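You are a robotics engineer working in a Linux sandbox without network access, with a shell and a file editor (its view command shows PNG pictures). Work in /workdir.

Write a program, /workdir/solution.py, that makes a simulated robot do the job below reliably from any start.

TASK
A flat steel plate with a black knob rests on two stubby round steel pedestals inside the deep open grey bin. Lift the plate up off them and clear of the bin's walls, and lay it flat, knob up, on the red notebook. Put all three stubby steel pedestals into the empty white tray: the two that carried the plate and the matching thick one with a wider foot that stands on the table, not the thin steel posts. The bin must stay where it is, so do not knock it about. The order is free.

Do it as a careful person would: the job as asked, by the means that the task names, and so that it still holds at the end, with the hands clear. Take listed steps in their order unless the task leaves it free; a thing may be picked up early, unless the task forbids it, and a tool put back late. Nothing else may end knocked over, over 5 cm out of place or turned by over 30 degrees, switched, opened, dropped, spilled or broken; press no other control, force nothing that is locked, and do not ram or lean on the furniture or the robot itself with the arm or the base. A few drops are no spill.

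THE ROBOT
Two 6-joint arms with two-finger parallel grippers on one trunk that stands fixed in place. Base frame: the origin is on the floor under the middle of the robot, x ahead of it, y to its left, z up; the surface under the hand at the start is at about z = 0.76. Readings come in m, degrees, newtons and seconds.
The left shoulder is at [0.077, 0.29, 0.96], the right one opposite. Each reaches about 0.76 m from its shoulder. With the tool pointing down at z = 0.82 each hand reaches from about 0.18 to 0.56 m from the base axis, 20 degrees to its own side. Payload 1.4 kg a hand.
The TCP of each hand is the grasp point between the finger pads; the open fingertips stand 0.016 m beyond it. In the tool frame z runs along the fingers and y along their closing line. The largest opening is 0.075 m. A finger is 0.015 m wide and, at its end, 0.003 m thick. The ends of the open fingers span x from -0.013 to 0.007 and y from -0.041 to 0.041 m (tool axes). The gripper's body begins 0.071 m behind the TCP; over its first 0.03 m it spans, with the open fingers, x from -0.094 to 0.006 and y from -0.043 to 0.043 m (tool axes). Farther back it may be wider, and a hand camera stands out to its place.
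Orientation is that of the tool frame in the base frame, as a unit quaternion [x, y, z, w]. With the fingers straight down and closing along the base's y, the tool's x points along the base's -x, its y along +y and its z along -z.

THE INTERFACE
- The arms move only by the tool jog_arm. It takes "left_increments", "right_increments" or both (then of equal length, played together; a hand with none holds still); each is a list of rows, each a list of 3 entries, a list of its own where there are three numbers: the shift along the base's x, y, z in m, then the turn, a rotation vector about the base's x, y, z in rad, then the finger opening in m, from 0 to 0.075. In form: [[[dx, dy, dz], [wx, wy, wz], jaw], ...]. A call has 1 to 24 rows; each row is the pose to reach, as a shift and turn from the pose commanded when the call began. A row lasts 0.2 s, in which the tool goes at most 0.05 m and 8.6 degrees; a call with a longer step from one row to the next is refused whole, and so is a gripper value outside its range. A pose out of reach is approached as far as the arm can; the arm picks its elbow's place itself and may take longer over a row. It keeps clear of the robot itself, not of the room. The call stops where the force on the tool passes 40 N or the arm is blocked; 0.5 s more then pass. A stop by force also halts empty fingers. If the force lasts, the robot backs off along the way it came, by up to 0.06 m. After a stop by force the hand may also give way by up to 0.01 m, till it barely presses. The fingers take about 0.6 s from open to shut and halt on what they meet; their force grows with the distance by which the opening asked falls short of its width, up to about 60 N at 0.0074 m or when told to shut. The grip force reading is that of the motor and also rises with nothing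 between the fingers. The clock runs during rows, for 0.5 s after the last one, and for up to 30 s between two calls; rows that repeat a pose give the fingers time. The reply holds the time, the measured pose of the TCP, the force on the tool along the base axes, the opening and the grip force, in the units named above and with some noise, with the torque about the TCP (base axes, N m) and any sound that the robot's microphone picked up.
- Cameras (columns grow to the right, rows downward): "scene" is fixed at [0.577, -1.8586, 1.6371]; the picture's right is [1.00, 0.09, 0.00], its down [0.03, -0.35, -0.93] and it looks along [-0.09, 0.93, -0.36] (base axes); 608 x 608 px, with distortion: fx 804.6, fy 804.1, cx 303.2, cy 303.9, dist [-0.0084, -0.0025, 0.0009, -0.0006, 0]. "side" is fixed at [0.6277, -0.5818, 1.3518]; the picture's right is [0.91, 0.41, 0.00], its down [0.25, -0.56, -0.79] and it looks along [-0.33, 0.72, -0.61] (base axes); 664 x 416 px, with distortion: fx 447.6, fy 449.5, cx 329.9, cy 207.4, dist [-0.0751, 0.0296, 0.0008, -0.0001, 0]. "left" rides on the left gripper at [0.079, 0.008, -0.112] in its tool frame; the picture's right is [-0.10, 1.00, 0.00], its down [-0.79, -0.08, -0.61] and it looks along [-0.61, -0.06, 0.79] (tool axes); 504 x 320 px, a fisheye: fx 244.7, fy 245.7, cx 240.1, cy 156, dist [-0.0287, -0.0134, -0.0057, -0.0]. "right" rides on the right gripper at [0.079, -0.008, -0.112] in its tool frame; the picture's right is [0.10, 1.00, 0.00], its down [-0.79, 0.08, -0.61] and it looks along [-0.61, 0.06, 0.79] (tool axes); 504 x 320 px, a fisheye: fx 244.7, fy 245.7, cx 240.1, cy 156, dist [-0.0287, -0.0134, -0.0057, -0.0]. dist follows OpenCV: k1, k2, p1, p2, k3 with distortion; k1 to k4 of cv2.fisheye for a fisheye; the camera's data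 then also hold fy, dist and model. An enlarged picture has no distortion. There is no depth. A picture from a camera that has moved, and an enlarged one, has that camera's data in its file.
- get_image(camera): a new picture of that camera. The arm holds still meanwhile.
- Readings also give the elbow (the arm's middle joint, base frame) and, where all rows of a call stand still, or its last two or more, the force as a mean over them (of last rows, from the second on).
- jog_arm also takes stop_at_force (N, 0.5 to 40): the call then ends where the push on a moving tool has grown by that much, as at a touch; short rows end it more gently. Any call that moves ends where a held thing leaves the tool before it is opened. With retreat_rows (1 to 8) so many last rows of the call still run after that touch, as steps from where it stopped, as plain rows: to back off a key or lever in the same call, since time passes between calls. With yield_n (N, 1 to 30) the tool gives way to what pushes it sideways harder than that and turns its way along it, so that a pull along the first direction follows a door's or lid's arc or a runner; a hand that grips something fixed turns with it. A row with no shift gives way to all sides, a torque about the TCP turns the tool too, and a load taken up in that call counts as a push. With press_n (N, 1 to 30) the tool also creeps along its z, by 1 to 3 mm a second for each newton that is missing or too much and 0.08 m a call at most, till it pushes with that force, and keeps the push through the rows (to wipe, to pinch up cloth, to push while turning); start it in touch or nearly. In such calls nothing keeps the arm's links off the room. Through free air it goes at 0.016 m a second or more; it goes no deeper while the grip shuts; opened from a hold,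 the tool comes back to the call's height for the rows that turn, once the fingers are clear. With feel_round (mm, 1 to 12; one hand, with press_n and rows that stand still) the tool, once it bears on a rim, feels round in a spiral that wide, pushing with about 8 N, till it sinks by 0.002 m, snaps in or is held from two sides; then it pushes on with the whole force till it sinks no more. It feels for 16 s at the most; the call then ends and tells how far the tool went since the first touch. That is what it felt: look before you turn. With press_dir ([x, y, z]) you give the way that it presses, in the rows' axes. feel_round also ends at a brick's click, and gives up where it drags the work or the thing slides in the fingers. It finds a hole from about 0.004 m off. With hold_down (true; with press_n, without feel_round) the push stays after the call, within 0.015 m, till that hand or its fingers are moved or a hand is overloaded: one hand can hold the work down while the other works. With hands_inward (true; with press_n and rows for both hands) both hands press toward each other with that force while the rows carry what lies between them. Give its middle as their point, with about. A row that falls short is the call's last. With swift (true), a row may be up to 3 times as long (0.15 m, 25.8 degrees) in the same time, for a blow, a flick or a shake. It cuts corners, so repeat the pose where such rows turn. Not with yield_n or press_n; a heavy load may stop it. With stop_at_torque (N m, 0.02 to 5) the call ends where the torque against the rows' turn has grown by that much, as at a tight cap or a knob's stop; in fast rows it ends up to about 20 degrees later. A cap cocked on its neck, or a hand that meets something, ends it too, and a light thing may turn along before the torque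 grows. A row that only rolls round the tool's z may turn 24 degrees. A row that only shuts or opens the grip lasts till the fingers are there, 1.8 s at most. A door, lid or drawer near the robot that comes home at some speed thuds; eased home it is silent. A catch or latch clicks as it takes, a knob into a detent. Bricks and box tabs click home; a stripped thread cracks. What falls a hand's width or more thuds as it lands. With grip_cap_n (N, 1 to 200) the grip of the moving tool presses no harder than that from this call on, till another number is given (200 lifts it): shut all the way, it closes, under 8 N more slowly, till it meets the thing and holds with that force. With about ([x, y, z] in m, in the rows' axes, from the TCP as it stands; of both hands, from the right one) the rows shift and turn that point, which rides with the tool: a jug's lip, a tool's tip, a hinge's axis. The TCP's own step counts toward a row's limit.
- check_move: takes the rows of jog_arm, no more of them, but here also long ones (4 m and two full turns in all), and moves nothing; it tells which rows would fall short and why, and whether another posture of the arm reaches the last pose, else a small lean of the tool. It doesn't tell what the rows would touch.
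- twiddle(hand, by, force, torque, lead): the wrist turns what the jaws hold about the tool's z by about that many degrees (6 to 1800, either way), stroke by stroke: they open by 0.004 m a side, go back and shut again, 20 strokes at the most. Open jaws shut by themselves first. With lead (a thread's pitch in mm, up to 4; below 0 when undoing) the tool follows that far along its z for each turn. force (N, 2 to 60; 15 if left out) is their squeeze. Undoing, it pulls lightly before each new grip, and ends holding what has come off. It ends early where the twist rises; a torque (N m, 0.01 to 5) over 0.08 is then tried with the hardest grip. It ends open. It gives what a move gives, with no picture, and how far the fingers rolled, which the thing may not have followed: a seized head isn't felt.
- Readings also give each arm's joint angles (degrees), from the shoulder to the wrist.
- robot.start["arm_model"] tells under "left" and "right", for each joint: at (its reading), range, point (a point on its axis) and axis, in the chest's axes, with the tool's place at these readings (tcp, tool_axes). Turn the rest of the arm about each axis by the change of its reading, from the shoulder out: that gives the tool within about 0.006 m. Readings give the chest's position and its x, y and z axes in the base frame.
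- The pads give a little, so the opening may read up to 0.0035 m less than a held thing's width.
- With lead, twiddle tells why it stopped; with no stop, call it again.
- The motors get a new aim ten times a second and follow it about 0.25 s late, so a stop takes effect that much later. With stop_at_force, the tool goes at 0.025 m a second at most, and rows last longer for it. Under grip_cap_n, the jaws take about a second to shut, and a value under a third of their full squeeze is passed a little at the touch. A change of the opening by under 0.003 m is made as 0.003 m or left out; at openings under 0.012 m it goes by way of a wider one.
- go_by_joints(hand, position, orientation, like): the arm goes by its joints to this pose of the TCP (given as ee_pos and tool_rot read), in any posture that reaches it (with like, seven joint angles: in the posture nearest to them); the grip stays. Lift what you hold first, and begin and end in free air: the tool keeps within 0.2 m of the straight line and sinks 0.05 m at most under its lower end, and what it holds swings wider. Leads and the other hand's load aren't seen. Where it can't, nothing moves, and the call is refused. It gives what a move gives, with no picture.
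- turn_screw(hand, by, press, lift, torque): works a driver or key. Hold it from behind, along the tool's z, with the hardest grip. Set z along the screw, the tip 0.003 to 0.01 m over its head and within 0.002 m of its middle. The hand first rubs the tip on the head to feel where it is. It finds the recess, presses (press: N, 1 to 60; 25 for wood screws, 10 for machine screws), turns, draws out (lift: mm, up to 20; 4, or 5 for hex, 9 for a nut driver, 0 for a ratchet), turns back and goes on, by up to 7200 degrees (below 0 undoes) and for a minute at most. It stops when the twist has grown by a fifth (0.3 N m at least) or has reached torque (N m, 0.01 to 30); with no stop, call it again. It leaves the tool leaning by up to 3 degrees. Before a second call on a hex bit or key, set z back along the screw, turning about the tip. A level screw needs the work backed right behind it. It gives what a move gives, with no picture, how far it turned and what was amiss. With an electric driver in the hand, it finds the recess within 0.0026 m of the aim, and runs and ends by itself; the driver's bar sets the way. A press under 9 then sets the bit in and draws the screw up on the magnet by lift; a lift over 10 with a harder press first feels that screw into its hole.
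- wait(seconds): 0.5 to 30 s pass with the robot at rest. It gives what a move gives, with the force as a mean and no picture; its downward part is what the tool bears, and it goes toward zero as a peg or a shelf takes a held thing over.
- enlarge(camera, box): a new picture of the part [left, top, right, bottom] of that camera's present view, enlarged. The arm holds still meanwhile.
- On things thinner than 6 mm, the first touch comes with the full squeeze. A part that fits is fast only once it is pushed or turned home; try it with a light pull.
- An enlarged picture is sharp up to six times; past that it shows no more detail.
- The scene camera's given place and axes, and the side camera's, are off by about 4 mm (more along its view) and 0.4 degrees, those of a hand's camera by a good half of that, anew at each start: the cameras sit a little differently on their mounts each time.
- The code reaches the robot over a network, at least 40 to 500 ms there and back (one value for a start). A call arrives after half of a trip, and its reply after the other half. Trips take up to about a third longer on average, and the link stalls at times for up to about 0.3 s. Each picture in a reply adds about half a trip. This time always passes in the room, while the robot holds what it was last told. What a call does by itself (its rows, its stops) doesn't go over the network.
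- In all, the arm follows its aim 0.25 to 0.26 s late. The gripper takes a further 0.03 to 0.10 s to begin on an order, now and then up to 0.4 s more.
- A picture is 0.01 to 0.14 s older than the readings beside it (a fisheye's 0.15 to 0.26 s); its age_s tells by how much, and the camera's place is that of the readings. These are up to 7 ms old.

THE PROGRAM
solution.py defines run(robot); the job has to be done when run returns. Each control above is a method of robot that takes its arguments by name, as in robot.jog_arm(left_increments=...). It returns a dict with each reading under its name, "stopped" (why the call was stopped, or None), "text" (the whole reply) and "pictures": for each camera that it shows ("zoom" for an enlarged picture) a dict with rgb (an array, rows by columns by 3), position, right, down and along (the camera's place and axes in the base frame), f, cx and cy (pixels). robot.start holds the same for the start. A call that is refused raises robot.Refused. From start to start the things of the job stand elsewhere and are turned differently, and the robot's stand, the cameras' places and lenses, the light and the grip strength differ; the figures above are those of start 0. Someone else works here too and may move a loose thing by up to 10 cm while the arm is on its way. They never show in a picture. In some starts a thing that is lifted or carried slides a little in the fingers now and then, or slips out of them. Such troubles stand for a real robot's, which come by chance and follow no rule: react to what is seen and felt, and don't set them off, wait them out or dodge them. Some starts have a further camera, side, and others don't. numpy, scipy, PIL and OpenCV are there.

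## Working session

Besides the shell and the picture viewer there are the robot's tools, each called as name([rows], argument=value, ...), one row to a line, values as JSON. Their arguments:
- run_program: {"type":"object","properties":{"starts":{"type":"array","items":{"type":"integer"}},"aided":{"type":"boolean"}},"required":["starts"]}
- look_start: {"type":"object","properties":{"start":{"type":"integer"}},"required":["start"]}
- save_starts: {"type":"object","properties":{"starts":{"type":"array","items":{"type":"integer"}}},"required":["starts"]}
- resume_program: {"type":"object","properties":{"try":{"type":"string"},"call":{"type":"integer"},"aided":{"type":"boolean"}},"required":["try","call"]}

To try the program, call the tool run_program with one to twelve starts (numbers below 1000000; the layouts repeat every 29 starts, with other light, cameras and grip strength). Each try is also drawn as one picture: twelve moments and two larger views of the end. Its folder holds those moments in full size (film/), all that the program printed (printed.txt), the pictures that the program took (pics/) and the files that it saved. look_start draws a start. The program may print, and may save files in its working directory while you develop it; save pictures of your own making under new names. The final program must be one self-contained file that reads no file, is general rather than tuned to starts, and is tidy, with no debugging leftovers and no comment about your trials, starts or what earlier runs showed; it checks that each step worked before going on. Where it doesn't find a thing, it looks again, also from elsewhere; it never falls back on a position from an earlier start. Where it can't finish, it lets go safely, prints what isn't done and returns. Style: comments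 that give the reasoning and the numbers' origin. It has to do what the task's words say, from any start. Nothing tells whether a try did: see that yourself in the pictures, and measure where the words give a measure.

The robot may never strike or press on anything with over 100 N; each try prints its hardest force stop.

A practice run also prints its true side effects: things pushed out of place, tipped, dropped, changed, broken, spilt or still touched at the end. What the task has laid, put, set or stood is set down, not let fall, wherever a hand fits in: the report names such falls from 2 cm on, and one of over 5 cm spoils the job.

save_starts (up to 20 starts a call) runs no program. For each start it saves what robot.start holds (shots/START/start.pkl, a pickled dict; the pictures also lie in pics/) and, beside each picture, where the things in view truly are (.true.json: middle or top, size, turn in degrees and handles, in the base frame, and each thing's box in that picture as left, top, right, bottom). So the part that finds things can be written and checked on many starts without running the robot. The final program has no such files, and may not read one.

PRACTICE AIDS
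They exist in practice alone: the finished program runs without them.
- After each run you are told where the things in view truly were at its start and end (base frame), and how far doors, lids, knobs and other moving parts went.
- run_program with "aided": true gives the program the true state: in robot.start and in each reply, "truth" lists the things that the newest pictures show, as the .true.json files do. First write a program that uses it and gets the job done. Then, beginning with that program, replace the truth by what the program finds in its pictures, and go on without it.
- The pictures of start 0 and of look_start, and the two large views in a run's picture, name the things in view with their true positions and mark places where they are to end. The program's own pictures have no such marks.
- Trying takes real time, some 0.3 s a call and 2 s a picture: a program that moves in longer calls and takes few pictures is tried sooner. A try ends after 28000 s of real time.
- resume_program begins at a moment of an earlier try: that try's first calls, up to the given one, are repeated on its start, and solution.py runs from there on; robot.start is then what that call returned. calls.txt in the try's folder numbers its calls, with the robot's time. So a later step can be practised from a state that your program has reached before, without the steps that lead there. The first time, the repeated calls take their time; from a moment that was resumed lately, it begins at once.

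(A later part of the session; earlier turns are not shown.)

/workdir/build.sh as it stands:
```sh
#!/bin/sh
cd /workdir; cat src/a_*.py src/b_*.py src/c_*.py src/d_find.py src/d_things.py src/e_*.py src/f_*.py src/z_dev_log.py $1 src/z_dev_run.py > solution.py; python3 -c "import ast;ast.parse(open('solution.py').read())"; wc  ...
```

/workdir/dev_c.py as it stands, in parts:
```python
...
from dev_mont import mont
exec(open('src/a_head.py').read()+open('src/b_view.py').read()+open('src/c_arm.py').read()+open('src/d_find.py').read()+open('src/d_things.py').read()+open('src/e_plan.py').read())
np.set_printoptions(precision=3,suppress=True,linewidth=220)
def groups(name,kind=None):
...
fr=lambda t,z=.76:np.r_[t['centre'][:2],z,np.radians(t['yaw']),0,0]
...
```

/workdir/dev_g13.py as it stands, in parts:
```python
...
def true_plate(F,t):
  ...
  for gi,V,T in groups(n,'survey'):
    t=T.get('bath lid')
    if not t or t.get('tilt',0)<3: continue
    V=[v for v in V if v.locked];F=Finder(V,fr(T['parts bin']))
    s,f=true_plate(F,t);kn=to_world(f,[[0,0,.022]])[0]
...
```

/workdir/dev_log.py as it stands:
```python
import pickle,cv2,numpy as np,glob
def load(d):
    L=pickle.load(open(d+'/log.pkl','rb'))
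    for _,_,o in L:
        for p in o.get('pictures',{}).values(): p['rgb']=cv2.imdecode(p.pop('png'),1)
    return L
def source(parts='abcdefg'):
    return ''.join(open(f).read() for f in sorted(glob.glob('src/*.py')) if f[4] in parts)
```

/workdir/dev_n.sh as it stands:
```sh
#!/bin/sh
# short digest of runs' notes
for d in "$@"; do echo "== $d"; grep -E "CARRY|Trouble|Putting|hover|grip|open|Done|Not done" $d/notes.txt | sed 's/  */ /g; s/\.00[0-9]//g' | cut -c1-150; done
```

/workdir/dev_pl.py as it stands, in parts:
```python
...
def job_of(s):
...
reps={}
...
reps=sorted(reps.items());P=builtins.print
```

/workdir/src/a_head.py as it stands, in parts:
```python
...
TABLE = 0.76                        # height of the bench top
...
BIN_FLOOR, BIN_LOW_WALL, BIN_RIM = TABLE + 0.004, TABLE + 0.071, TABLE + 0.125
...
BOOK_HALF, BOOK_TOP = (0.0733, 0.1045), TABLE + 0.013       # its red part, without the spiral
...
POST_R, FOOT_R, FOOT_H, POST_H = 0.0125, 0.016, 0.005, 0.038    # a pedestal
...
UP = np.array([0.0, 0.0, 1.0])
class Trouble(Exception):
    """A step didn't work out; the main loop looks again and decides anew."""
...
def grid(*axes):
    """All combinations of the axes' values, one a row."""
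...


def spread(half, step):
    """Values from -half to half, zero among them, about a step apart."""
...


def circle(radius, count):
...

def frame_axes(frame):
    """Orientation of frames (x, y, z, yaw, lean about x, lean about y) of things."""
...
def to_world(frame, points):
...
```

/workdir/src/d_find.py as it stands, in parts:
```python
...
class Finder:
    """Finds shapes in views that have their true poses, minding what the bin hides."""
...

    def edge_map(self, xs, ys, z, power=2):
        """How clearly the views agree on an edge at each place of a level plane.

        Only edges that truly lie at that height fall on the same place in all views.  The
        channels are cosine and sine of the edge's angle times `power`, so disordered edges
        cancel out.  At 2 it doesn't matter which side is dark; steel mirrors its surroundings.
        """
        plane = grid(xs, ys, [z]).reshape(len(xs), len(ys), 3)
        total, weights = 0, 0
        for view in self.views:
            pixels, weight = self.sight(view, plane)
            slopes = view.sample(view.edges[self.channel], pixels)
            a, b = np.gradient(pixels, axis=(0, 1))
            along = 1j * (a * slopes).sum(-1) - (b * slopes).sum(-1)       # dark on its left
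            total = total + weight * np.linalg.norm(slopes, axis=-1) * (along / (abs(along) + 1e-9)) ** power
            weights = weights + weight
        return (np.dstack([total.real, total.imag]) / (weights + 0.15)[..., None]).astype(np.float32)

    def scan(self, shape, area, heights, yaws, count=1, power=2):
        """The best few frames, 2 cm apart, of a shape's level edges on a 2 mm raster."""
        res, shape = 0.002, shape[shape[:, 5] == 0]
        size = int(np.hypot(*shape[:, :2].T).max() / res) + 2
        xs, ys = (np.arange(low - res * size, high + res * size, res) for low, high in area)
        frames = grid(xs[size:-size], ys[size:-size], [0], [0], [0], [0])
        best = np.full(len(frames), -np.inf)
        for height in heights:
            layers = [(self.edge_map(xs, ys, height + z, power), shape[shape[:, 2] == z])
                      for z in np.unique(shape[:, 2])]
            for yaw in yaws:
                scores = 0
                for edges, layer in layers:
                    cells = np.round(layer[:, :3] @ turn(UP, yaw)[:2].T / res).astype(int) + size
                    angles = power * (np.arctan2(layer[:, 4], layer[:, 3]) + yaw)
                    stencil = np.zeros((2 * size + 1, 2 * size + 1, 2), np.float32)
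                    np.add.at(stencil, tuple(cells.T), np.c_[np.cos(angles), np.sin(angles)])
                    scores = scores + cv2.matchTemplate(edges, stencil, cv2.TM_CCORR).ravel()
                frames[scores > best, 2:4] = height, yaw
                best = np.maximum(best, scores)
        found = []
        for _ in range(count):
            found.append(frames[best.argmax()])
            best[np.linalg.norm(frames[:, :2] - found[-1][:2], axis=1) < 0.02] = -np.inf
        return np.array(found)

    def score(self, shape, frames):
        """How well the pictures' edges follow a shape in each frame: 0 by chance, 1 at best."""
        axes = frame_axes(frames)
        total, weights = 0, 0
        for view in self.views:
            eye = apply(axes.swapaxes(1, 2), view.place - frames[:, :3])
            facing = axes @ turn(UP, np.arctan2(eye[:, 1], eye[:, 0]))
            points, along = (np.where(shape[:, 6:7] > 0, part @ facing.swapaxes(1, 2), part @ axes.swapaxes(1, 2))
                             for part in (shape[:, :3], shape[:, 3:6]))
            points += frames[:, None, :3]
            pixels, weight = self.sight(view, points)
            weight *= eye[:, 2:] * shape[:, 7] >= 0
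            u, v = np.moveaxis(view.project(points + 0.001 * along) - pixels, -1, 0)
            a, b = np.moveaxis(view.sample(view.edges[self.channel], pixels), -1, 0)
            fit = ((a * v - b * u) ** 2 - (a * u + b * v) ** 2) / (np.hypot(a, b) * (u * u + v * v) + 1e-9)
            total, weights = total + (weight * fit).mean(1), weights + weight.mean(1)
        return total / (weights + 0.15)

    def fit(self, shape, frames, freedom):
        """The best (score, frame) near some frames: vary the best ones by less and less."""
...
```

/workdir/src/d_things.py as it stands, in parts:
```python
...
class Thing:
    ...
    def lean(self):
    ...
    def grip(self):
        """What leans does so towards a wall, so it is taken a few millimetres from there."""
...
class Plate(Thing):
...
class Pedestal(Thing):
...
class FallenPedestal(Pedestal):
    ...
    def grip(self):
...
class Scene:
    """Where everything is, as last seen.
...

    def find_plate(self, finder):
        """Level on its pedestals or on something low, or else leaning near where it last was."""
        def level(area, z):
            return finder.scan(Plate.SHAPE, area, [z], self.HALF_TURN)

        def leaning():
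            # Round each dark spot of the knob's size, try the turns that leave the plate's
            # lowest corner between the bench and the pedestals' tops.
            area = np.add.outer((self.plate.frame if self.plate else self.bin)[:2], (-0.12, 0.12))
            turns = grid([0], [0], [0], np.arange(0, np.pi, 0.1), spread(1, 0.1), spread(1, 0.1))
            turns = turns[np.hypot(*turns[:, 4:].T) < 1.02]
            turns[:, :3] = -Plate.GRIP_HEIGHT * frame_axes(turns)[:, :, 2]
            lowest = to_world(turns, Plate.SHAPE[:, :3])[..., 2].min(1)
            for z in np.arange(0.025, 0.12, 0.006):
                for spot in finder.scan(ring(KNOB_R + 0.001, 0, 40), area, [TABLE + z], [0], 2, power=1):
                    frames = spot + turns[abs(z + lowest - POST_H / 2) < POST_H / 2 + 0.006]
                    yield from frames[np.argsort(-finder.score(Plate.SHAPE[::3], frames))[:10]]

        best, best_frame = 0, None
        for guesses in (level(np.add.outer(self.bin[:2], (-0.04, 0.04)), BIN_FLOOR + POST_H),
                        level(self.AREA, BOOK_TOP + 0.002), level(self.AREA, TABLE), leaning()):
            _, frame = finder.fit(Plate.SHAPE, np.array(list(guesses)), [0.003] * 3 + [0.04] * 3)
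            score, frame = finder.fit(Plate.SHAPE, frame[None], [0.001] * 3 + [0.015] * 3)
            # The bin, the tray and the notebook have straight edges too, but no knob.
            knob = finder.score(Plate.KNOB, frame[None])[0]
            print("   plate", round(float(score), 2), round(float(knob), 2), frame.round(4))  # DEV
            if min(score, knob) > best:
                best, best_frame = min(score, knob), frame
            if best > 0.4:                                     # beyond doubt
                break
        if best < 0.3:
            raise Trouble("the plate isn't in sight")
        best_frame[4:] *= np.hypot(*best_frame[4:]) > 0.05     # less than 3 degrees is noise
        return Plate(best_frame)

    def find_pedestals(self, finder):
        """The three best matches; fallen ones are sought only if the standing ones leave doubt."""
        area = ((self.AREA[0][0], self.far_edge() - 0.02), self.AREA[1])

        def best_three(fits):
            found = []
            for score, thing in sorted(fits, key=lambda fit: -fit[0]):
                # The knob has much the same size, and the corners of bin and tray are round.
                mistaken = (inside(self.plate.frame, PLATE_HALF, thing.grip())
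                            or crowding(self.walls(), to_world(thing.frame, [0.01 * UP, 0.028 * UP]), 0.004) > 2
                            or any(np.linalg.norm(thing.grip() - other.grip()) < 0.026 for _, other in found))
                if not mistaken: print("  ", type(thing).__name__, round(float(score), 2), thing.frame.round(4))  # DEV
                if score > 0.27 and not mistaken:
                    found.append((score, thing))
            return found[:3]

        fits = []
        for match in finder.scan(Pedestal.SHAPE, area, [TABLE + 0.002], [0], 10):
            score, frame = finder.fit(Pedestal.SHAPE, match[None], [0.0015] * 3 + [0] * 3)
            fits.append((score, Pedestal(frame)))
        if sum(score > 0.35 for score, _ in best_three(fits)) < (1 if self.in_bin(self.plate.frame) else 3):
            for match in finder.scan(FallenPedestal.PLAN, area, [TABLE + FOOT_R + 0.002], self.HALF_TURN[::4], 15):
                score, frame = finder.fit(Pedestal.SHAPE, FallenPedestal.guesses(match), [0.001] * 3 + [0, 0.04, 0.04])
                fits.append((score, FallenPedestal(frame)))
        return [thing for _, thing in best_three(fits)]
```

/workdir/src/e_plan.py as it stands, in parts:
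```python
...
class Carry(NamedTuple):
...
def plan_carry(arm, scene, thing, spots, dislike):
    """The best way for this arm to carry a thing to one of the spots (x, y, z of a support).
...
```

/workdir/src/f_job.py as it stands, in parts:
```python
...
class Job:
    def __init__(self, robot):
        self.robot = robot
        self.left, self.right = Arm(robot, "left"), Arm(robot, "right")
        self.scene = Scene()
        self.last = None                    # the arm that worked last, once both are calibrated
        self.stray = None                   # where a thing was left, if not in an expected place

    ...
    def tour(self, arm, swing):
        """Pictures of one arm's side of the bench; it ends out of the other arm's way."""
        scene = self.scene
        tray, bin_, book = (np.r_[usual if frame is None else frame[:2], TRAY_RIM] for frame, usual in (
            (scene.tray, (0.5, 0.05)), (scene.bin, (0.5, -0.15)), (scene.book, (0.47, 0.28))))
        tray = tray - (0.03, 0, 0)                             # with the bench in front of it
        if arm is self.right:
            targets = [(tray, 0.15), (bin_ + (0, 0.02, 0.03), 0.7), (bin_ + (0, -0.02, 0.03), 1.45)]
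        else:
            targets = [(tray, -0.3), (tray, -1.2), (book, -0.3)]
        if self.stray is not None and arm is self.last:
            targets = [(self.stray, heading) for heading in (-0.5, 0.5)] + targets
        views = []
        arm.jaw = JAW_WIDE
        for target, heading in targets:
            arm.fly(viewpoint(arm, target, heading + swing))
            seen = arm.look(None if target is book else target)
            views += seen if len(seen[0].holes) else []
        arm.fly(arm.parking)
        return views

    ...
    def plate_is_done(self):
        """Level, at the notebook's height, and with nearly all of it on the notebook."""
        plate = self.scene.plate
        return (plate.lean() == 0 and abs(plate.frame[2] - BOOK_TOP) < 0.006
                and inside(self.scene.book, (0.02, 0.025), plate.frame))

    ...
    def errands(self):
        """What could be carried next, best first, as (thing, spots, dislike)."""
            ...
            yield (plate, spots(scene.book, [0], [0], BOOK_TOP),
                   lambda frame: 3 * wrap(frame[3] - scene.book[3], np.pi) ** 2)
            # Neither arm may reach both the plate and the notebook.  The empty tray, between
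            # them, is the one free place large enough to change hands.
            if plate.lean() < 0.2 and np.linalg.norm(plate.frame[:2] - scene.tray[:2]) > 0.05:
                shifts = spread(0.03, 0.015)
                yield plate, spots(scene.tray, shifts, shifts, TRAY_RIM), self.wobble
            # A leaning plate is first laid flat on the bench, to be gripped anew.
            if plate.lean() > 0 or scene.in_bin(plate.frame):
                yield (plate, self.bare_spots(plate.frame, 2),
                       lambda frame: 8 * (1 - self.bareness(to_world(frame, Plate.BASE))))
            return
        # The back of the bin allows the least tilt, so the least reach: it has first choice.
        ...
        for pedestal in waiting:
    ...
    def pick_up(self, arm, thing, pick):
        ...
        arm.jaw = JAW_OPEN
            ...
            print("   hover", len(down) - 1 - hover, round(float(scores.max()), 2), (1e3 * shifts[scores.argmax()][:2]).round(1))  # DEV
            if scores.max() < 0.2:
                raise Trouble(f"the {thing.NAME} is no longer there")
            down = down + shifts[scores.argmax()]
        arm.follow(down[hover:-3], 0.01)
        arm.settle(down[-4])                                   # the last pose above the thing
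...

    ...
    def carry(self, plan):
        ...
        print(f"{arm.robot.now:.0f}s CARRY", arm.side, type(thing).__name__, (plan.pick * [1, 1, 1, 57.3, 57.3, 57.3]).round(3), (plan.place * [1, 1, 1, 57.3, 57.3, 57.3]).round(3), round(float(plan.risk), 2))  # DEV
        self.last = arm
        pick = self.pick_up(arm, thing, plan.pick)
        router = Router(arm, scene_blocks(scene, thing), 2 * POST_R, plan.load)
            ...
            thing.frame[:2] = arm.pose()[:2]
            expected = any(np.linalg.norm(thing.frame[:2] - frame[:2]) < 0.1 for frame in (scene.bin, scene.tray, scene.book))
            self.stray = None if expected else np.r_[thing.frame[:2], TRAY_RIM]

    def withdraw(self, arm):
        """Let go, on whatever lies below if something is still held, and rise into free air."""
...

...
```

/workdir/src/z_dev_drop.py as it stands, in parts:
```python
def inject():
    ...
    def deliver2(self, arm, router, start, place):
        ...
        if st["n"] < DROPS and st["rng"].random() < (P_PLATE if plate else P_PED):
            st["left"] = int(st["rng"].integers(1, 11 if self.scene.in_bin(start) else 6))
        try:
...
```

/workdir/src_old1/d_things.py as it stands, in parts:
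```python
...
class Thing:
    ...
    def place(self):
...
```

```bash
cd /workdir; export OMP_NUM_THREADS=1 OPENBLAS_NUM_THREADS=1; cat > dev_g14.py <<'E'
__name__='x';exec(open('dev_g13.py').read())
def sweep(self,shape,middle,turns,res=.003):
    shape=shape[(shape[:,5]==0)]
    axes=frame_axes(turns).swapaxes(1,2)
    points,along=shape[:,:3]@axes,shape[:,3:6]@axes
    corner=points.min(1,keepdims=True)
    cells=np.round((points-corner)/res).astype(int)
    ways=np.round(np.arctan2(along[...,1],along[...,0])*12/np.pi).astype(int)%12
    xs,ys=(m+spread(.165,res) for m in middle[:2]);zs=TABLE+np.arange(0,.19,res)
    ang=np.arange(12)*np.pi/6
    vol=np.stack([self.edge_map(xs,ys,z) for z in zs])@np.array([np.cos(ang),np.sin(ang)],np.float32)
    vol=np.ascontiguousarray(vol.transpose(3,1,2,0))
    out=[];sc=[]
    for t,c,w,co in zip(turns,cells,ways,corner[:,0]):
        a,b=len(xs)-c[:,0].max(),len(ys)-c[:,1].max()
        s=np.zeros((a,b,16),np.float32)
        for (i,j,k),v in zip(c,w): s+=vol[v,i:i+a,j:j+b,k:k+16]
        i,j,k=np.unravel_index(s.argmax(),s.shape)
        out.append(np.r_[np.array([xs[i],ys[j],zs[k]])-co,t[3:]]);sc.append(s.max()/len(c))
    return np.array(sc),np.array(out)
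turns=grid([0],[0],[0],spread(.3,.1),spread(.8,.1),spread(.8,.1));turns=turns[np.hypot(*turns[:,4:].T)<.82]
for n in sys.argv[1:]:
  for gi,V,T in groups(n,'survey'):
    t=T.get('bath lid')
    if not t or t.get('tilt',0)<3: continue
    V=[v for v in V if v.locked];F=Finder(V,fr(T['parts bin']))
    s,f=true_plate(F,t);t0=time.time()
    sc,C=sweep(F,Plate.SHAPE,F.bin,turns);o=np.argsort(-sc);C=C[o];sc=sc[o];t1=time.time()-t0
    ok=(np.linalg.norm(C[:,:3]-f[:3],axis=1)<.008)&(np.linalg.norm(C[:,3:]-f[3:],axis=1)<.15)
    kn=F.score(Plate.KNOB,C);al=F.score(Plate.SHAPE,C);o2=np.argsort(-np.minimum(kn,al));o3=np.argsort(-al)
    print(n[6:-4],gi,len(turns),'%.0fs'%t1,'ranks',np.nonzero(ok)[0][:4],sc[ok][:1],sc[0],'by min',np.nonzero(ok[o2])[0][:3],'by score',np.nonzero(ok[o3])[0][:3],flush=True)
E
python3 dev_g14.py cache/013_start15.pkl cache/013_start11.pkl
```

```text
Traceback (most recent call last):
  File "/workdir/dev_g14.py", line 28, in <module>
    sc,C=sweep(F,Plate.SHAPE,F.bin,turns);o=np.argsort(-sc);C=C[o];sc=sc[o];t1=time.time()-t0
         ~~~~~^^^^^^^^^^^^^^^^^^^^^^^^^^^
  File "/workdir/dev_g14.py", line 17, in sweep
    for (i,j,k),v in zip(c,w): s+=vol[v,i:i+a,j:j+b,k:k+16]
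                               ^^^^^^^^^^^^^^^^^^^^^^^^^^^^
ValueError: operands could not be broadcast together with shapes (64,66,16) (64,66,15) (64,66,16) 
```

```bash
cd /workdir; export OMP_NUM_THREADS=1 OPENBLAS_NUM_THREADS=1; sed -i 's/np.arange(0,.19,res)/np.arange(0,.21,res)/; s/spread(.165,res)/spread(.15,res)/' dev_g14.py; python3 dev_g14.py cache/013_start15.pkl cache/013_start11.pkl
```

```text
013_start15 2 1491 6s ranks [0 2 3 4] [0.257] 0.25741997 by min [0 1 2] by score [0 1 2]
013_start15 3 1491 6s ranks [ 0  5  7 11] [0.261] 0.26104847 by min [0 1 2] by score [1 2 3]
013_start15 4 1491 6s ranks [0 3 6 7] [0.296] 0.2961436 by min [0 1 2] by score [0 1 2]
013_start15 5 1491 6s ranks [ 0  5  9 20] [0.258] 0.2584868 by min [0 1 3] by score [0 1 3]
013_start15 6 1491 5s ranks [ 0  2  8 10] [0.261] 0.26107252 by min [0 1 2] by score [0 1 2]
013_start11 2 1491 6s ranks [0 1 2 3] [0.371] 0.37065482 by min [0 1 2] by score [0 1 2]
```

```bash
cd /workdir; export OMP_NUM_THREADS=1 OPENBLAS_NUM_THREADS=1; python3 - <<'E'
s=open('src/d_find.py').read()
s=s.replace("def edge_map(self, xs, ys, z, power=2):","def edge_map(self, xs, ys, z):")
s=s.replace('''channels are cosine and sine of the edge's angle times `power`, so disordered edges
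        cancel out.  At 2 it doesn't matter which side is dark; steel mirrors its surroundings.''','''channels are cosine and sine of twice the edge's angle: disordered edges cancel out,
        and it doesn't matter which side is dark, since steel mirrors its surroundings.''')
s=s.replace("(b * slopes).sum(-1)       # dark on its left","(b * slopes).sum(-1)").replace("** power","** 2")
s=s.replace("count=1, power=2)","count=1)").replace("height + z, power)","height + z)").replace("angles = power * (","angles = 2 * (")
s=s.replace('''    def score(self, shape, frames):''','''    def sweep(self, shape, middle, turns, count):
        """The best few frames of a leaning shape near a place, its foot a pedestal high at most."""
        res, layers, shape = 0.003, 16, shape[shape[:, 5] == 0]
        xs, ys = (centre + spread(0.15, res) for centre in middle[:2])
        zs = TABLE + np.arange(0, 0.21, res)
        # How well an edge at each of 12 angles fits at each point in space.
        fits = np.stack([self.edge_map(xs, ys, z) for z in zs], 2) @ circle(1, 12).T
        fits = np.ascontiguousarray(np.moveaxis(fits, -1, 0), np.float32)
        frames, best = np.c_[np.zeros((len(turns), 3)), turns], []
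        for frame in frames:
            points, along = to_world(frame, shape[:, :3]), to_world(frame, shape[:, 3:6])
            cells = np.round((points - points.min(0)) / res).astype(int)
            angles = np.round(np.arctan2(along[:, 1], along[:, 0]) * 12 / np.pi).astype(int) % 12
            a, b = len(xs) - cells[:, :2].max(0)
            scores = sum(fits[n, i:i + a, j:j + b, k:k + layers] for n, (i, j, k) in zip(angles, cells))
            i, j, k = np.unravel_index(scores.argmax(), scores.shape)
            frame[:3] = (xs[i], ys[j], zs[k]) - points.min(0)
            best.append(scores.max())
        return frames[np.argsort(best)[-count:]]

    def score(self, shape, frames):''')
open('src/d_find.py','w').write(s)
s=open('src/d_things.py').read()
a=s.index("    def find_plate");b=s.index("            score, frame = finder.fit(Plate.SHAPE, frame[None]")
s=s[:a]+'''    def find_plate(self, finder):
        """Level on something, the likeliest first, or else leaning near where it last was."""
        def searches():
            at_bin = np.add.outer(self.bin[:2], (-0.04, 0.04))
            for area, z in ((at_bin, BIN_FLOOR + POST_H), (self.AREA, BOOK_TOP + 0.002), (self.AREA, TABLE)):
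                yield finder.scan(Plate.SHAPE, area, [z], self.HALF_TURN, 3)
            last = self.plate.frame if self.plate else self.bin
            turns = grid(self.HALF_TURN[::2], spread(0.96, 0.12), spread(0.96, 0.12))
            yield finder.sweep(Plate.SHAPE, last, turns[np.hypot(*turns[:, 1:].T) < 0.97], 100)
            yield finder.scan(Plate.SHAPE, np.add.outer(last[:2], (-0.06, 0.06)), [BIN_RIM], self.HALF_TURN, 3)

        best, best_frame = 0, None
        for guesses in searches():
            _, frame = finder.fit(Plate.SHAPE, guesses, [0.003] * 3 + [0.04] * 3)
'''+s[b:]
s=s.replace("if best < 0.3:","if best < 0.25:")
open('src/d_things.py','w').write(s)
E
grep -hE "^   plate " runs/01[013]_start*/notes.txt | awk '{m=($2<$3)?$2:$3; printf "%.2f\n", int(m*20)/20}' | sort -n | uniq -c | tr '\n' ';'
cat > dev_g15.py <<'E'
exec(open('dev_c.py').read())
for n in sys.argv[1:]:
  for gi,V,T in groups(n,'survey'):
    t=T.get('bath lid')
    if not t or t.get('tilt',0)<3: continue
    V=[v for v in V if v.locked];F=Finder(V,fr(T['parts bin']));S=Scene();S.bin=F.bin;t0=time.time();log=[]
    print=lambda *a:log.append(a[1:3]);p=S.find_plate(F);print=builtins.print
    print(n[6:-4],gi,'%.0fs'%(time.time()-t0),log,(1e3*(to_world(p.frame,[.014*UP])[0]-t['centre'])).round(),np.degrees(p.lean()).round(),t['tilt'],flush=True)
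E
python3 dev_g15.py cache/013_start15.pkl cache/013_start11.pkl
```

```text
      1 -0.05;     18 -0.00;     57 0.00;     12 0.05;     11 0.10;     17 0.15;      9 0.20;      1 0.25;     15 0.35;     13 0.40;     33 0.45;     39 0.50;     16 0.55;Traceback (most recent call last):
  File "/workdir/dev_g15.py", line 7, in <module>
    print=lambda *a:log.append(a[1:3]);p=S.find_plate(F);print=builtins.print
                                         ~~~~~~~~~~~~^^^
  File "<string>", line 908, in find_plate
  File "<string>", line 904, in searches
  File "<string>", line 684, in sweep
ValueError: operands could not be broadcast together with shapes (56,57,16) (56,57,15) 
```

```bash
cd /workdir; export OMP_NUM_THREADS=1 OPENBLAS_NUM_THREADS=1; sed -i 's/np.arange(0, 0.21, res)/np.arange(0, 0.22, res)/' src/d_find.py; sed -i 's/if best < 0.25:/if best < 0.28:/' src/d_things.py; python3 dev_g15.py cache/013_start15.pkl & python3 dev_g15.py cache/013_start11.pkl; wait; ./dev_n.sh runs/013_start16 runs/013_start17 runs/013_start13 | grep -v -E "^ (open|hover 6 0.[3-9])"
```

```text
013_start11 2 29s [(0.21, 0.25), (0.27, 0.01), (0.28, 0.01), (0.48, 0.5)] [-1.  1.  0.] 36.0 34
013_start15 2 30s [(0.17, 0.01), (0.24, 0.01), (0.29, 0.0), (0.37, 0.34), (0.18, -0.02)] [-1. -1.  1.] 20.0 21
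013_start15 3 30s [(0.22, 0.16), (0.23, 0.23), (0.31, 0.04), (0.37, 0.33), (0.22, -0.02)] [-0. -0.  1.] 20.0 21
013_start15 4 28s [(0.22, 0.13), (0.25, 0.28), (0.29, 0.01), (0.41, 0.4), (0.19, 0.05)] [-2. -1.  1.] 21.0 21
== runs/013_start16
37s CARRY right Plate [ 0.537 -0.142 0.825 5. 24 0. ] [ 0.456 0.102 0.8 35 24 0. ] 0.03
 grip 0.0228 55.2 [ 1.3 -0.1 0.4 -1.7 0.2 -0.4]
146s CARRY left Plate [ 0.457 0.104 0.801 -15 12 0. ] [ 0.528 0.333 0.795 0. 12 0. ] 0.04
 grip 0.0228 55.3 [-0.6 -0. -2.7 0.5 -2.3 0.9]
234s CARRY right Pedestal [ 0.537 -0.138 0.794 85 28 0. ] [ 0.487 0.095 0.792 50 28 0. ] 0.03
 grip 0.024 54.9 [ 1.5 0.5 0.2 0.1 -0.6 -5.1]
332s CARRY right Pedestal [ 0.537 -0.187 0.792 80 24 0. ] [ 0.443 0.1 0.792 10 24 0. ] 0.06
 grip 0.0237 54.5 [-0.9 -0.4 -3.1 -2.5 0.5 5.1]
371s Trouble: the right arm stopped in row 2 (right hand): the held thing left the tool; the commanded pose is now the measured one.
404s CARRY left Pedestal [ 0.411 -0 0.79 -105 8 5.157] [0.442 0.101 0.792 0. 8 0. ] 0.07
 grip 0.0237 55.5 [-1.3 0.4 -0.6 -0.2 4.5 -3.7]
456s Trouble: dropped on purpose.
501s CARRY left Pedestal [ 0.431 -0.013 0.789 -20 48 0. ] [ 0.442 0.101 0.792 5. 48 0. ] 0.06
 grip 0.024 55.5 [-0.1 -0.3 -0.1 2.7 3.3 -1.5]
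592s CARRY left Plate [ 0.529 0.332 0.796 25 12 0. ] [ 0.528 0.333 0.796 20 8 0. ] 0.03
 grip 0.0225 54.8 [ 0. 0.3 -2.6 1.1 -1.9 1.8]
677s Trouble: there is no safe way to go on.
727s CARRY right FallenPedestal [ 0.574 -0.229 0.784 105 -8 -15.471] [ 0.4 -0.025 0.78 110 -8 0. ] 0.56
 hover 6 0.23 [ 0. -1.]
 grip 0.0279 54.6 [ 2.6 1.2 0.6 4.6 -2.2 -11.1]
772s Trouble: dropped on purpose.
811s CARRY right FallenPedestal [ 0.564 -0.217 0.781 105 -8 -10.314] [ 0.4 -0.025 0.78 110 -8 0. ] 0.19
 grip 0.0285 55.0 [ 0.3 -0.4 0.2 5.4 -3.8 1.5]
930s CARRY left FallenPedestal [ 0.405 -0.024 0.78 -75 16 10.314] [ 0.528 0.13 0.784 15 16 0. ] 0.29
 grip 0.024 55.5 [ -5.1 -0.5 -2.2 -5.8 -4.3 -19.9]
983s Trouble: the left arm stopped in row 1 (left hand): the held thing left the tool; the commanded pose is now the measured one.
1024s CARRY left FallenPedestal [ 0.423 -0.037 0.781 -85 16 15.471] [ 0.527 0.129 0.783 15 16 0. ] 0.31
 grip 0.0237 55.7 [ 0. -0.5 -0.1 -3.5 -2.8 1.6]
Done: the plate lies on the notebook and three pedestals are in the tray.
== runs/013_start17
36s CARRY right Plate [ 0.537 -0.192 0.825 85 36 0. ] [ 0.549 0.012 0.8 -5. 36 0. ] 0.03
 grip 0.0229 53.9 [-0.2 0.5 -1.7 2.3 2.8 -0.8]
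82s Trouble: dropped on purpose.
113s CARRY right Plate [ 0.533 -0.19 0.824 85 36 0. ] [ 0.549 0.013 0.8 -5. 36 0. ] 0.03
 grip 0.0229 53.9 [-1.3 0.5 -2.2 -1.5 1.9 6.9]
204s CARRY left Plate [ 0.551 0.016 0.801 -40 32 0. ] [ 0.509 0.238 0.795 45 32 0. ] 0.06
 grip 0.0229 54.1 [-1. 0.7 -4.3 -0.8 -3.8 -0.2]
287s CARRY right Pedestal [ 0.537 -0.187 0.793 85 32 0. ] [ 0.548 0.013 0.792 20 32 0. ] 0.05
 grip 0.0 32.8 [-1.3 -0.2 -1.1 -2. 1.3 2.5]
321s Trouble: the fingers missed the pedestal.
358s CARRY right Pedestal [ 0.537 -0.237 0.793 80 32 0. ] [ 0.549 0.013 0.792 20 32 0. ] 0.04
 grip 0.0237 54.1 [-0. 0.1 0.5 -0.8 2.8 -0.4]
453s CARRY right Pedestal [ 0.401 0.107 0.789 45 24 0. ] [ 0.504 0.013 0.792 5. 24 0. ] 0.05
 grip 0.0237 54.2 [ 0.5 0.7 -0.9 0.3 -0.6 0.5]
497s Trouble: dropped on purpose.
532s CARRY right Pedestal [ 0.4 0.105 0.789 45 24 0. ] [ 0.505 0.013 0.792 5. 24 0. ] 0.05
 grip 0.0237 54.4 [ -0.9 -1.6 -3.3 -0.9 -12. -1.5]
628s Trouble: there is no safe way to go on.
672s CARRY right Pedestal [ 0.568 -0.103 0.795 95 48 -25.785] [ 0.593 0.014 0.792 -10 48 0. ] 0.66
 grip 0.0235 54.4 [ 1.2 1.7 3.8 1.5 1.2 -9.8]
Done: the plate lies on the notebook and three pedestals are in the tray.
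== runs/013_start13
36s CARRY right Plate [ 0.512 -0.217 0.825 90 20 0. ] [ 0.515 -0.01 0.8 0. 20 0. ] 0.03
 grip 0.0232 49.8 [-0.7 -0.4 -0.6 0.4 2. -0.2]
96s Trouble: dropped on purpose.
125s CARRY left Plate [ 0.524 -0.01 0.801 85 -8 0. ] [ 0.451 0.295 0.795 0. -8 0. ] 0.03
 grip 0.023 49.7 [-1.2 0.3 -1.2 -2.8 -3.9 -0. ]
Putting it back, as dropped on purpose
216s CARRY left Plate [ 0.524 -0.011 0.801 85 -8 0. ] [ 0.451 0.294 0.795 0. -8 0. ] 0.03
 grip 0.023 49.6 [-0.7 0. -1.9 0.8 -2.6 1.3]
303s CARRY right Pedestal [ 0.512 -0.212 0.792 90 20 0. ] [ 0.515 -0.01 0.792 20 20 0. ] 0.03
 grip 0.0 33.0 [-1.7 0.9 -1.7 5.8 1.8 -0.8]
330s Trouble: the fingers missed the pedestal.
369s CARRY right Pedestal [ 0.512 -0.143 0.793 -90 8 5.157] [ 0.472 -0.023 0.792 5. 8 0. ] 0.08
 hover 10 0.22 [ 2. -6.]
 grip 0.0241 50.0 [1.7 0.4 0.3 0.9 0.2 2.3]
470s CARRY right Pedestal [ 0.512 -0.261 0.792 85 20 0. ] [ 0.515 -0.01 0.792 15 20 0. ] 0.04
 grip 0.0239 50.1 [-1.5 -0.3 -1. 0.5 0.5 1.6]
562s CARRY left Pedestal [ 0.395 -0.068 0.788 -35 36 0. ] [ 0.559 -0 0.792 0. 36 0. ] 0.09
 grip 0.0238 49.3 [-1. 0.4 -1.3 1.4 -3.6 2.1]
Done: the plate lies on the notebook and three pedestals are in the tray.Traceback (most recent call last):
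  File "/workdir/dev_g15.py", line 7, in <module>
    print=lambda *a:log.append(a[1:3]);p=S.find_plate(F);print=builtins.print
                                         ~~~~~~~~~~~~^^^
  File "<string>", line 919, in find_plate
Trouble: the plate isn't in sight
```

```bash
cd /workdir; export OMP_NUM_THREADS=1 OPENBLAS_NUM_THREADS=1; python3 - <<'E'
s=open('src/d_things.py').read()
a=s.index("    def find_plate");b=s.index("    def find_pedestals")
s=s[:a]+'''    def find_plate(self, finder):
        """Level on something, the likeliest first, or else leaning near where it last was."""
        last = self.plate.frame if self.plate else self.bin
        near = np.add.outer(last[:2], (-0.06, 0.06))
        best, best_frame = 0.27, None
        for area, height in ((near, BIN_FLOOR + POST_H), (self.AREA, BOOK_TOP + 0.002),
                             (self.AREA, TABLE), (near, BIN_RIM), (near, None)):
            if height:
                guesses = finder.scan(Plate.SHAPE, area, [height], self.HALF_TURN, 3)
            else:
                turns = grid(self.HALF_TURN[::2], spread(0.96, 0.12), spread(0.96, 0.12))
                guesses = finder.sweep(Plate.SHAPE, last, turns[np.hypot(*turns[:, 1:].T) < 0.97], 100)
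            # The bin, the tray and the notebook have straight edges too, but no knob.
            guesses = guesses[np.argsort(-finder.score(Plate.KNOB, guesses))[:20]]
            freedom = np.r_[[0.002] * 3, 0.03, [0 if height else 0.03] * 2]
            score, frame = finder.fit(Plate.SHAPE, guesses, freedom)
            print("   plate", round(float(score), 2), round(float(finder.score(Plate.KNOB, frame[None])[0]), 2), frame.round(4))  # DEV
            # A free lean fits a level plate a little better by chance, hence its handicap.
            score = min(score, finder.score(Plate.KNOB, frame[None])[0]) * (1 if height else 0.9)
            if score > best:
                best, best_frame = score, frame
            if best > 0.35:                                    # beyond doubt
                break
        if best_frame is None:
            raise Trouble("the plate isn't in sight")
        return Plate(best_frame)

'''+s[b:]
open('src/d_things.py','w').write(s)
s=open('src/f_job.py').read()
s=s.replace('''            if scores.max() < 0.2:
                raise Trouble(f"the {thing.NAME} is no longer there")
            down = down + shifts[scores.argmax()]
''','''            if scores.max() < 0.16:                            # an empty place scores about 0.1
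                raise Trouble(f"the {thing.NAME} is no longer there")
            if scores.max() > 0.3:                             # else too little of it shows
                down = down + shifts[scores.argmax()]
''')
s=s.replace("return (plate.lean() == 0 and abs","return (plate.lean() < 0.05 and abs").replace("if plate.lean() > 0 or","if plate.lean() > 0.05 or")
open('src/f_job.py','w').write(s)
E
python3 dev_g15.py cache/013_start15.pkl cache/013_start11.pkl & 
cat > dev_g16.py <<'E'
exec(open('dev_c.py').read())
for n in sys.argv[1:]:
  row=[];S=Scene()
  for gi,V,T in groups(n,'survey'):
    t=T.get('bath lid');V=[v for v in V if v.locked]
    if not t or t.get('tilt',0)>=3 or not 8<len(V)<14: continue
    F=Finder(V,fr(T['parts bin']));S.bin=F.bin;log=[]
    print=lambda *a:log.append(a[1:3]);p=S.plate=S.find_plate(F);print=builtins.print
    d=1e3*(to_world(p.frame,[.014*UP])[0]-t['centre'])
    row.append('%d %.2f/%.2f e%.0f z%+.0f%s'%(len(log),*log[-1],np.hypot(*d[:2]),d[2],' LEAN' if p.lean() else ''))
  print(n[6:-4],' | '.join(row),flush=True)
E
python3 dev_g16.py cache/013_start16.pkl cache/013_start13.pkl cache/011_start4.pkl cache/011_start9.pkl; wait
```

```text
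013_start15 2 26s [(0.16, 0.15), (0.21, 0.02), (0.27, 0.01), (0.16, -0.03), (0.37, 0.33)] [-1. -1.  1.] 20.0 21
013_start16 1 0.58/0.54 e1 z+1 | 2 0.51/0.59 e0 z+1 | 2 0.44/0.43 e1 z+2 | 2 0.45/0.44 e0 z+1 | 2 0.51/0.46 e0 z+1 | 2 0.44/0.45 e0 z+1 | 2 0.46/0.44 e1 z+1 | 2 0.50/0.45 e1 z+2 | 2 0.47/0.42 e0 z-1 | 2 0.46/0.43 e1 z+2
013_start15 3 25s [(0.21, 0.1), (0.22, 0.23), (0.28, 0.01), (0.21, -0.03), (0.37, 0.33)] [-0. -0.  0.] 20.0 21
013_start13 1 0.62/0.56 e1 z+1 | 2 0.55/0.57 e1 z+1 | 2 0.58/0.61 e0 z+1 | 2 0.47/0.57 e1 z-0 | 2 0.50/0.58 e1 z-1 | 2 0.49/0.58 e1 z-0 | 2 0.48/0.56 e0 z+0 | 2 0.48/0.57 e0 z-0
013_start15 4 29s [(0.19, 0.1), (0.24, 0.28), (0.27, 0.0), (0.18, 0.02), (0.41, 0.4)] [-2. -1.  0.] 20.0 21
011_start4 1 0.57/0.55 e1 z+1 | 2 0.54/0.55 e1 z+1 | 2 0.49/0.53 e1 z+1 | 2 0.48/0.55 e1 z+1 | 2 0.52/0.53 e1 z+1 | 2 0.49/0.54 e1 z+1 | 2 0.49/0.55 e1 z+1
011_start9 1 0.58/0.50 e1 z+3 | 2 0.52/0.57 e1 z+1 | 2 0.52/0.56 e0 z-0 | 2 0.52/0.57 e0 z-0 | 2 0.48/0.58 e1 z-1 | 2 0.51/0.57 e0 z-0
013_start15 5 32s [(0.18, 0.08), (0.2, 0.01), (0.24, -0.0), (0.22, 0.03), (0.37, 0.3)] [0. 0. 0.] 20.0 21Traceback (most recent call last):
  File "/workdir/dev_g15.py", line 7, in <module>
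    print=lambda *a:log.append(a[1:3]);p=S.find_plate(F);print=builtins.print
                                         ~~~~~~~~~~~~^^^
  File "<string>", line 920, in find_plate
Trouble: the plate isn't in sight
```

```bash
cd /workdir; export OMP_NUM_THREADS=1 OPENBLAS_NUM_THREADS=1; python3 - <<'E'
s=open('src/d_things.py').read()
s=s.replace('''            print("   plate", round(float(score), 2), round(float(finder.score(Plate.KNOB, frame[None])[0]), 2), frame.round(4))  # DEV
''','''            knob = finder.score(Plate.KNOB, frame[None])[0]
            print("   plate", round(float(score), 2), round(float(knob), 2), frame.round(4))  # DEV
''')
s=s.replace("score = min(score, finder.score(Plate.KNOB, frame[None])[0]) * (1 if height else 0.9)","score = np.sqrt(max(score * knob, 0)) * (1 if height else 0.9)")
s=s.replace("best, best_frame = 0.27, None","best, best_frame = 0.28, None").replace("if best > 0.35:     ","if best > 0.37:     ")
open('src/d_things.py','w').write(s)
s=open('src/f_job.py').read()
s=s.replace("self.stray = None                   # where a thing was left, if not in an expected place","self.focus = None                   # where it last was at work")
s=s.replace('''        if self.stray is not None and arm is self.last:
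            targets = [(self.stray, heading)''','''        if self.focus is not None and arm is self.last:
            targets = [(self.focus, heading)''')
s=s.replace('''        self.last = arm
        pick = self''','''        self.last, self.focus = arm, thing.grip()
        pick = self''')
a=s.index("            expected = any(");b=s.index("    def withdraw")
s=s[:a]+'''            self.focus = np.r_[thing.frame[:2], TABLE + POST_H / 2]

'''+s[b:]
open('src/f_job.py','w').write(s)
E
cat > dev_p6.py <<'E'
exec(open('dev_pl.py').read())
for B,s in [reps[int(a)] for a in sys.argv[1:]]:
  row=[]
  for x,y in [(x,y) for x in(-.04,.04) for y in (-.09,-.05,0,.05,.09)]+[(0,-.09),(0,.09)]:
        J=job_of(s);sc=J.scene;sc.plate=Plate(sc.book+[0,0,.013,0,0,0]);th=Pedestal(sc.bin+[x,y,.004,0,0,0]);sc.pedestals=[th]
        best=Carry()
        for thing,spots,dis in J.errands():
            for arm in (J.right,J.left):
                c=plan_carry(arm,sc,th,spots[::3],dis)
                if c.cost<best.cost: best=c
            if best.risk<.3: break
        row.append(' ---- ' if best.arm is None else '%s%s%4.2f'%(best.arm.side[0],'T' if abs(best.place[2]-.792)<.0025 else 'b',min(best.risk,9)))
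  P(B,*row,flush=True)
E
python3 dev_p6.py 0 2 4 6 8 > v/o1.txt & python3 dev_p6.py 1 3 5 7 > v/o2.txt; wait; echo "x=-.04: y -.09 -.05 0 .05 .09 | x=+.04 same | x=0: y -.09 .09"; sort v/o1.txt v/o2.txt
```

```text
x=-.04: y -.09 -.05 0 .05 .09 | x=+.04 same | x=0: y -.09 .09
(0.45, -0.1) rb0.65 lT0.18 lT0.07 lT0.18 rb1.22 rb0.46 rT0.40 rT0.49 lb0.47 lb0.65 lT0.19 lT0.36
(0.45, -0.15) rb0.65 rT0.17 rT0.17 rT0.17 rb0.95 rb0.43 rT0.40 rT0.37 rb0.43 lb0.73 rT0.17 rb0.51
(0.45, -0.2) rT0.65 rT0.05 rT0.05 rT0.08 rT0.89 rT0.43 rT0.36 rT0.37 rT0.39 rT0.67 rT0.06 rT0.33
(0.5, -0.1) rb0.65 rb0.05 lT0.21 rb0.05 rb1.27 rb0.43 rT0.40 rb0.37 rb0.51 lb0.71 rT0.23 rT0.62
(0.5, -0.15) rb0.65 rb0.05 rb0.04 rb0.10 rb0.96 rb0.46 rT0.40 rT0.49 rb0.40 rb0.78 rT0.14 rT0.62
(0.5, -0.2) rb0.65 rT0.16 rT0.16 rT0.21 rb0.88 rb0.43 rT0.40 rT0.37 rb0.39 rb0.66 rT0.20 rb0.30
(0.55, -0.1)  ----  rb0.10 rb0.10 rb0.18  ----  rT0.75 rb0.40 rb0.39 rb0.44 rb0.85 rb0.44 rT0.62
(0.55, -0.15) rb6.79 rb0.05 rb0.05 rb0.08  ----  rT0.68 rT0.40 rb0.37 rb0.38 rb0.67 rT0.24 rb0.33
(0.55, -0.2) rb2.89 rb0.06 rb0.15 rb0.16  ----  rb0.43 rT0.40 rT0.49 rb0.45 rb9.00 rT0.14 rT0.63
```

```bash
cd /workdir; sed -i 's/^DROPS, P_PLATE, P_PED = .*/DROPS, P_PLATE, P_PED = 2, 0.55, 0.5/' src/z_dev_drop.py; sed -i 's/integers(1, 11 if self.scene.in_bin(start) else 6)/integers(2, 13 if self.scene.in_bin(start) else 7)/' src/z_dev_drop.py; ./build.sh src/z_dev_drop.py
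```

```text
1468 solution.py
```

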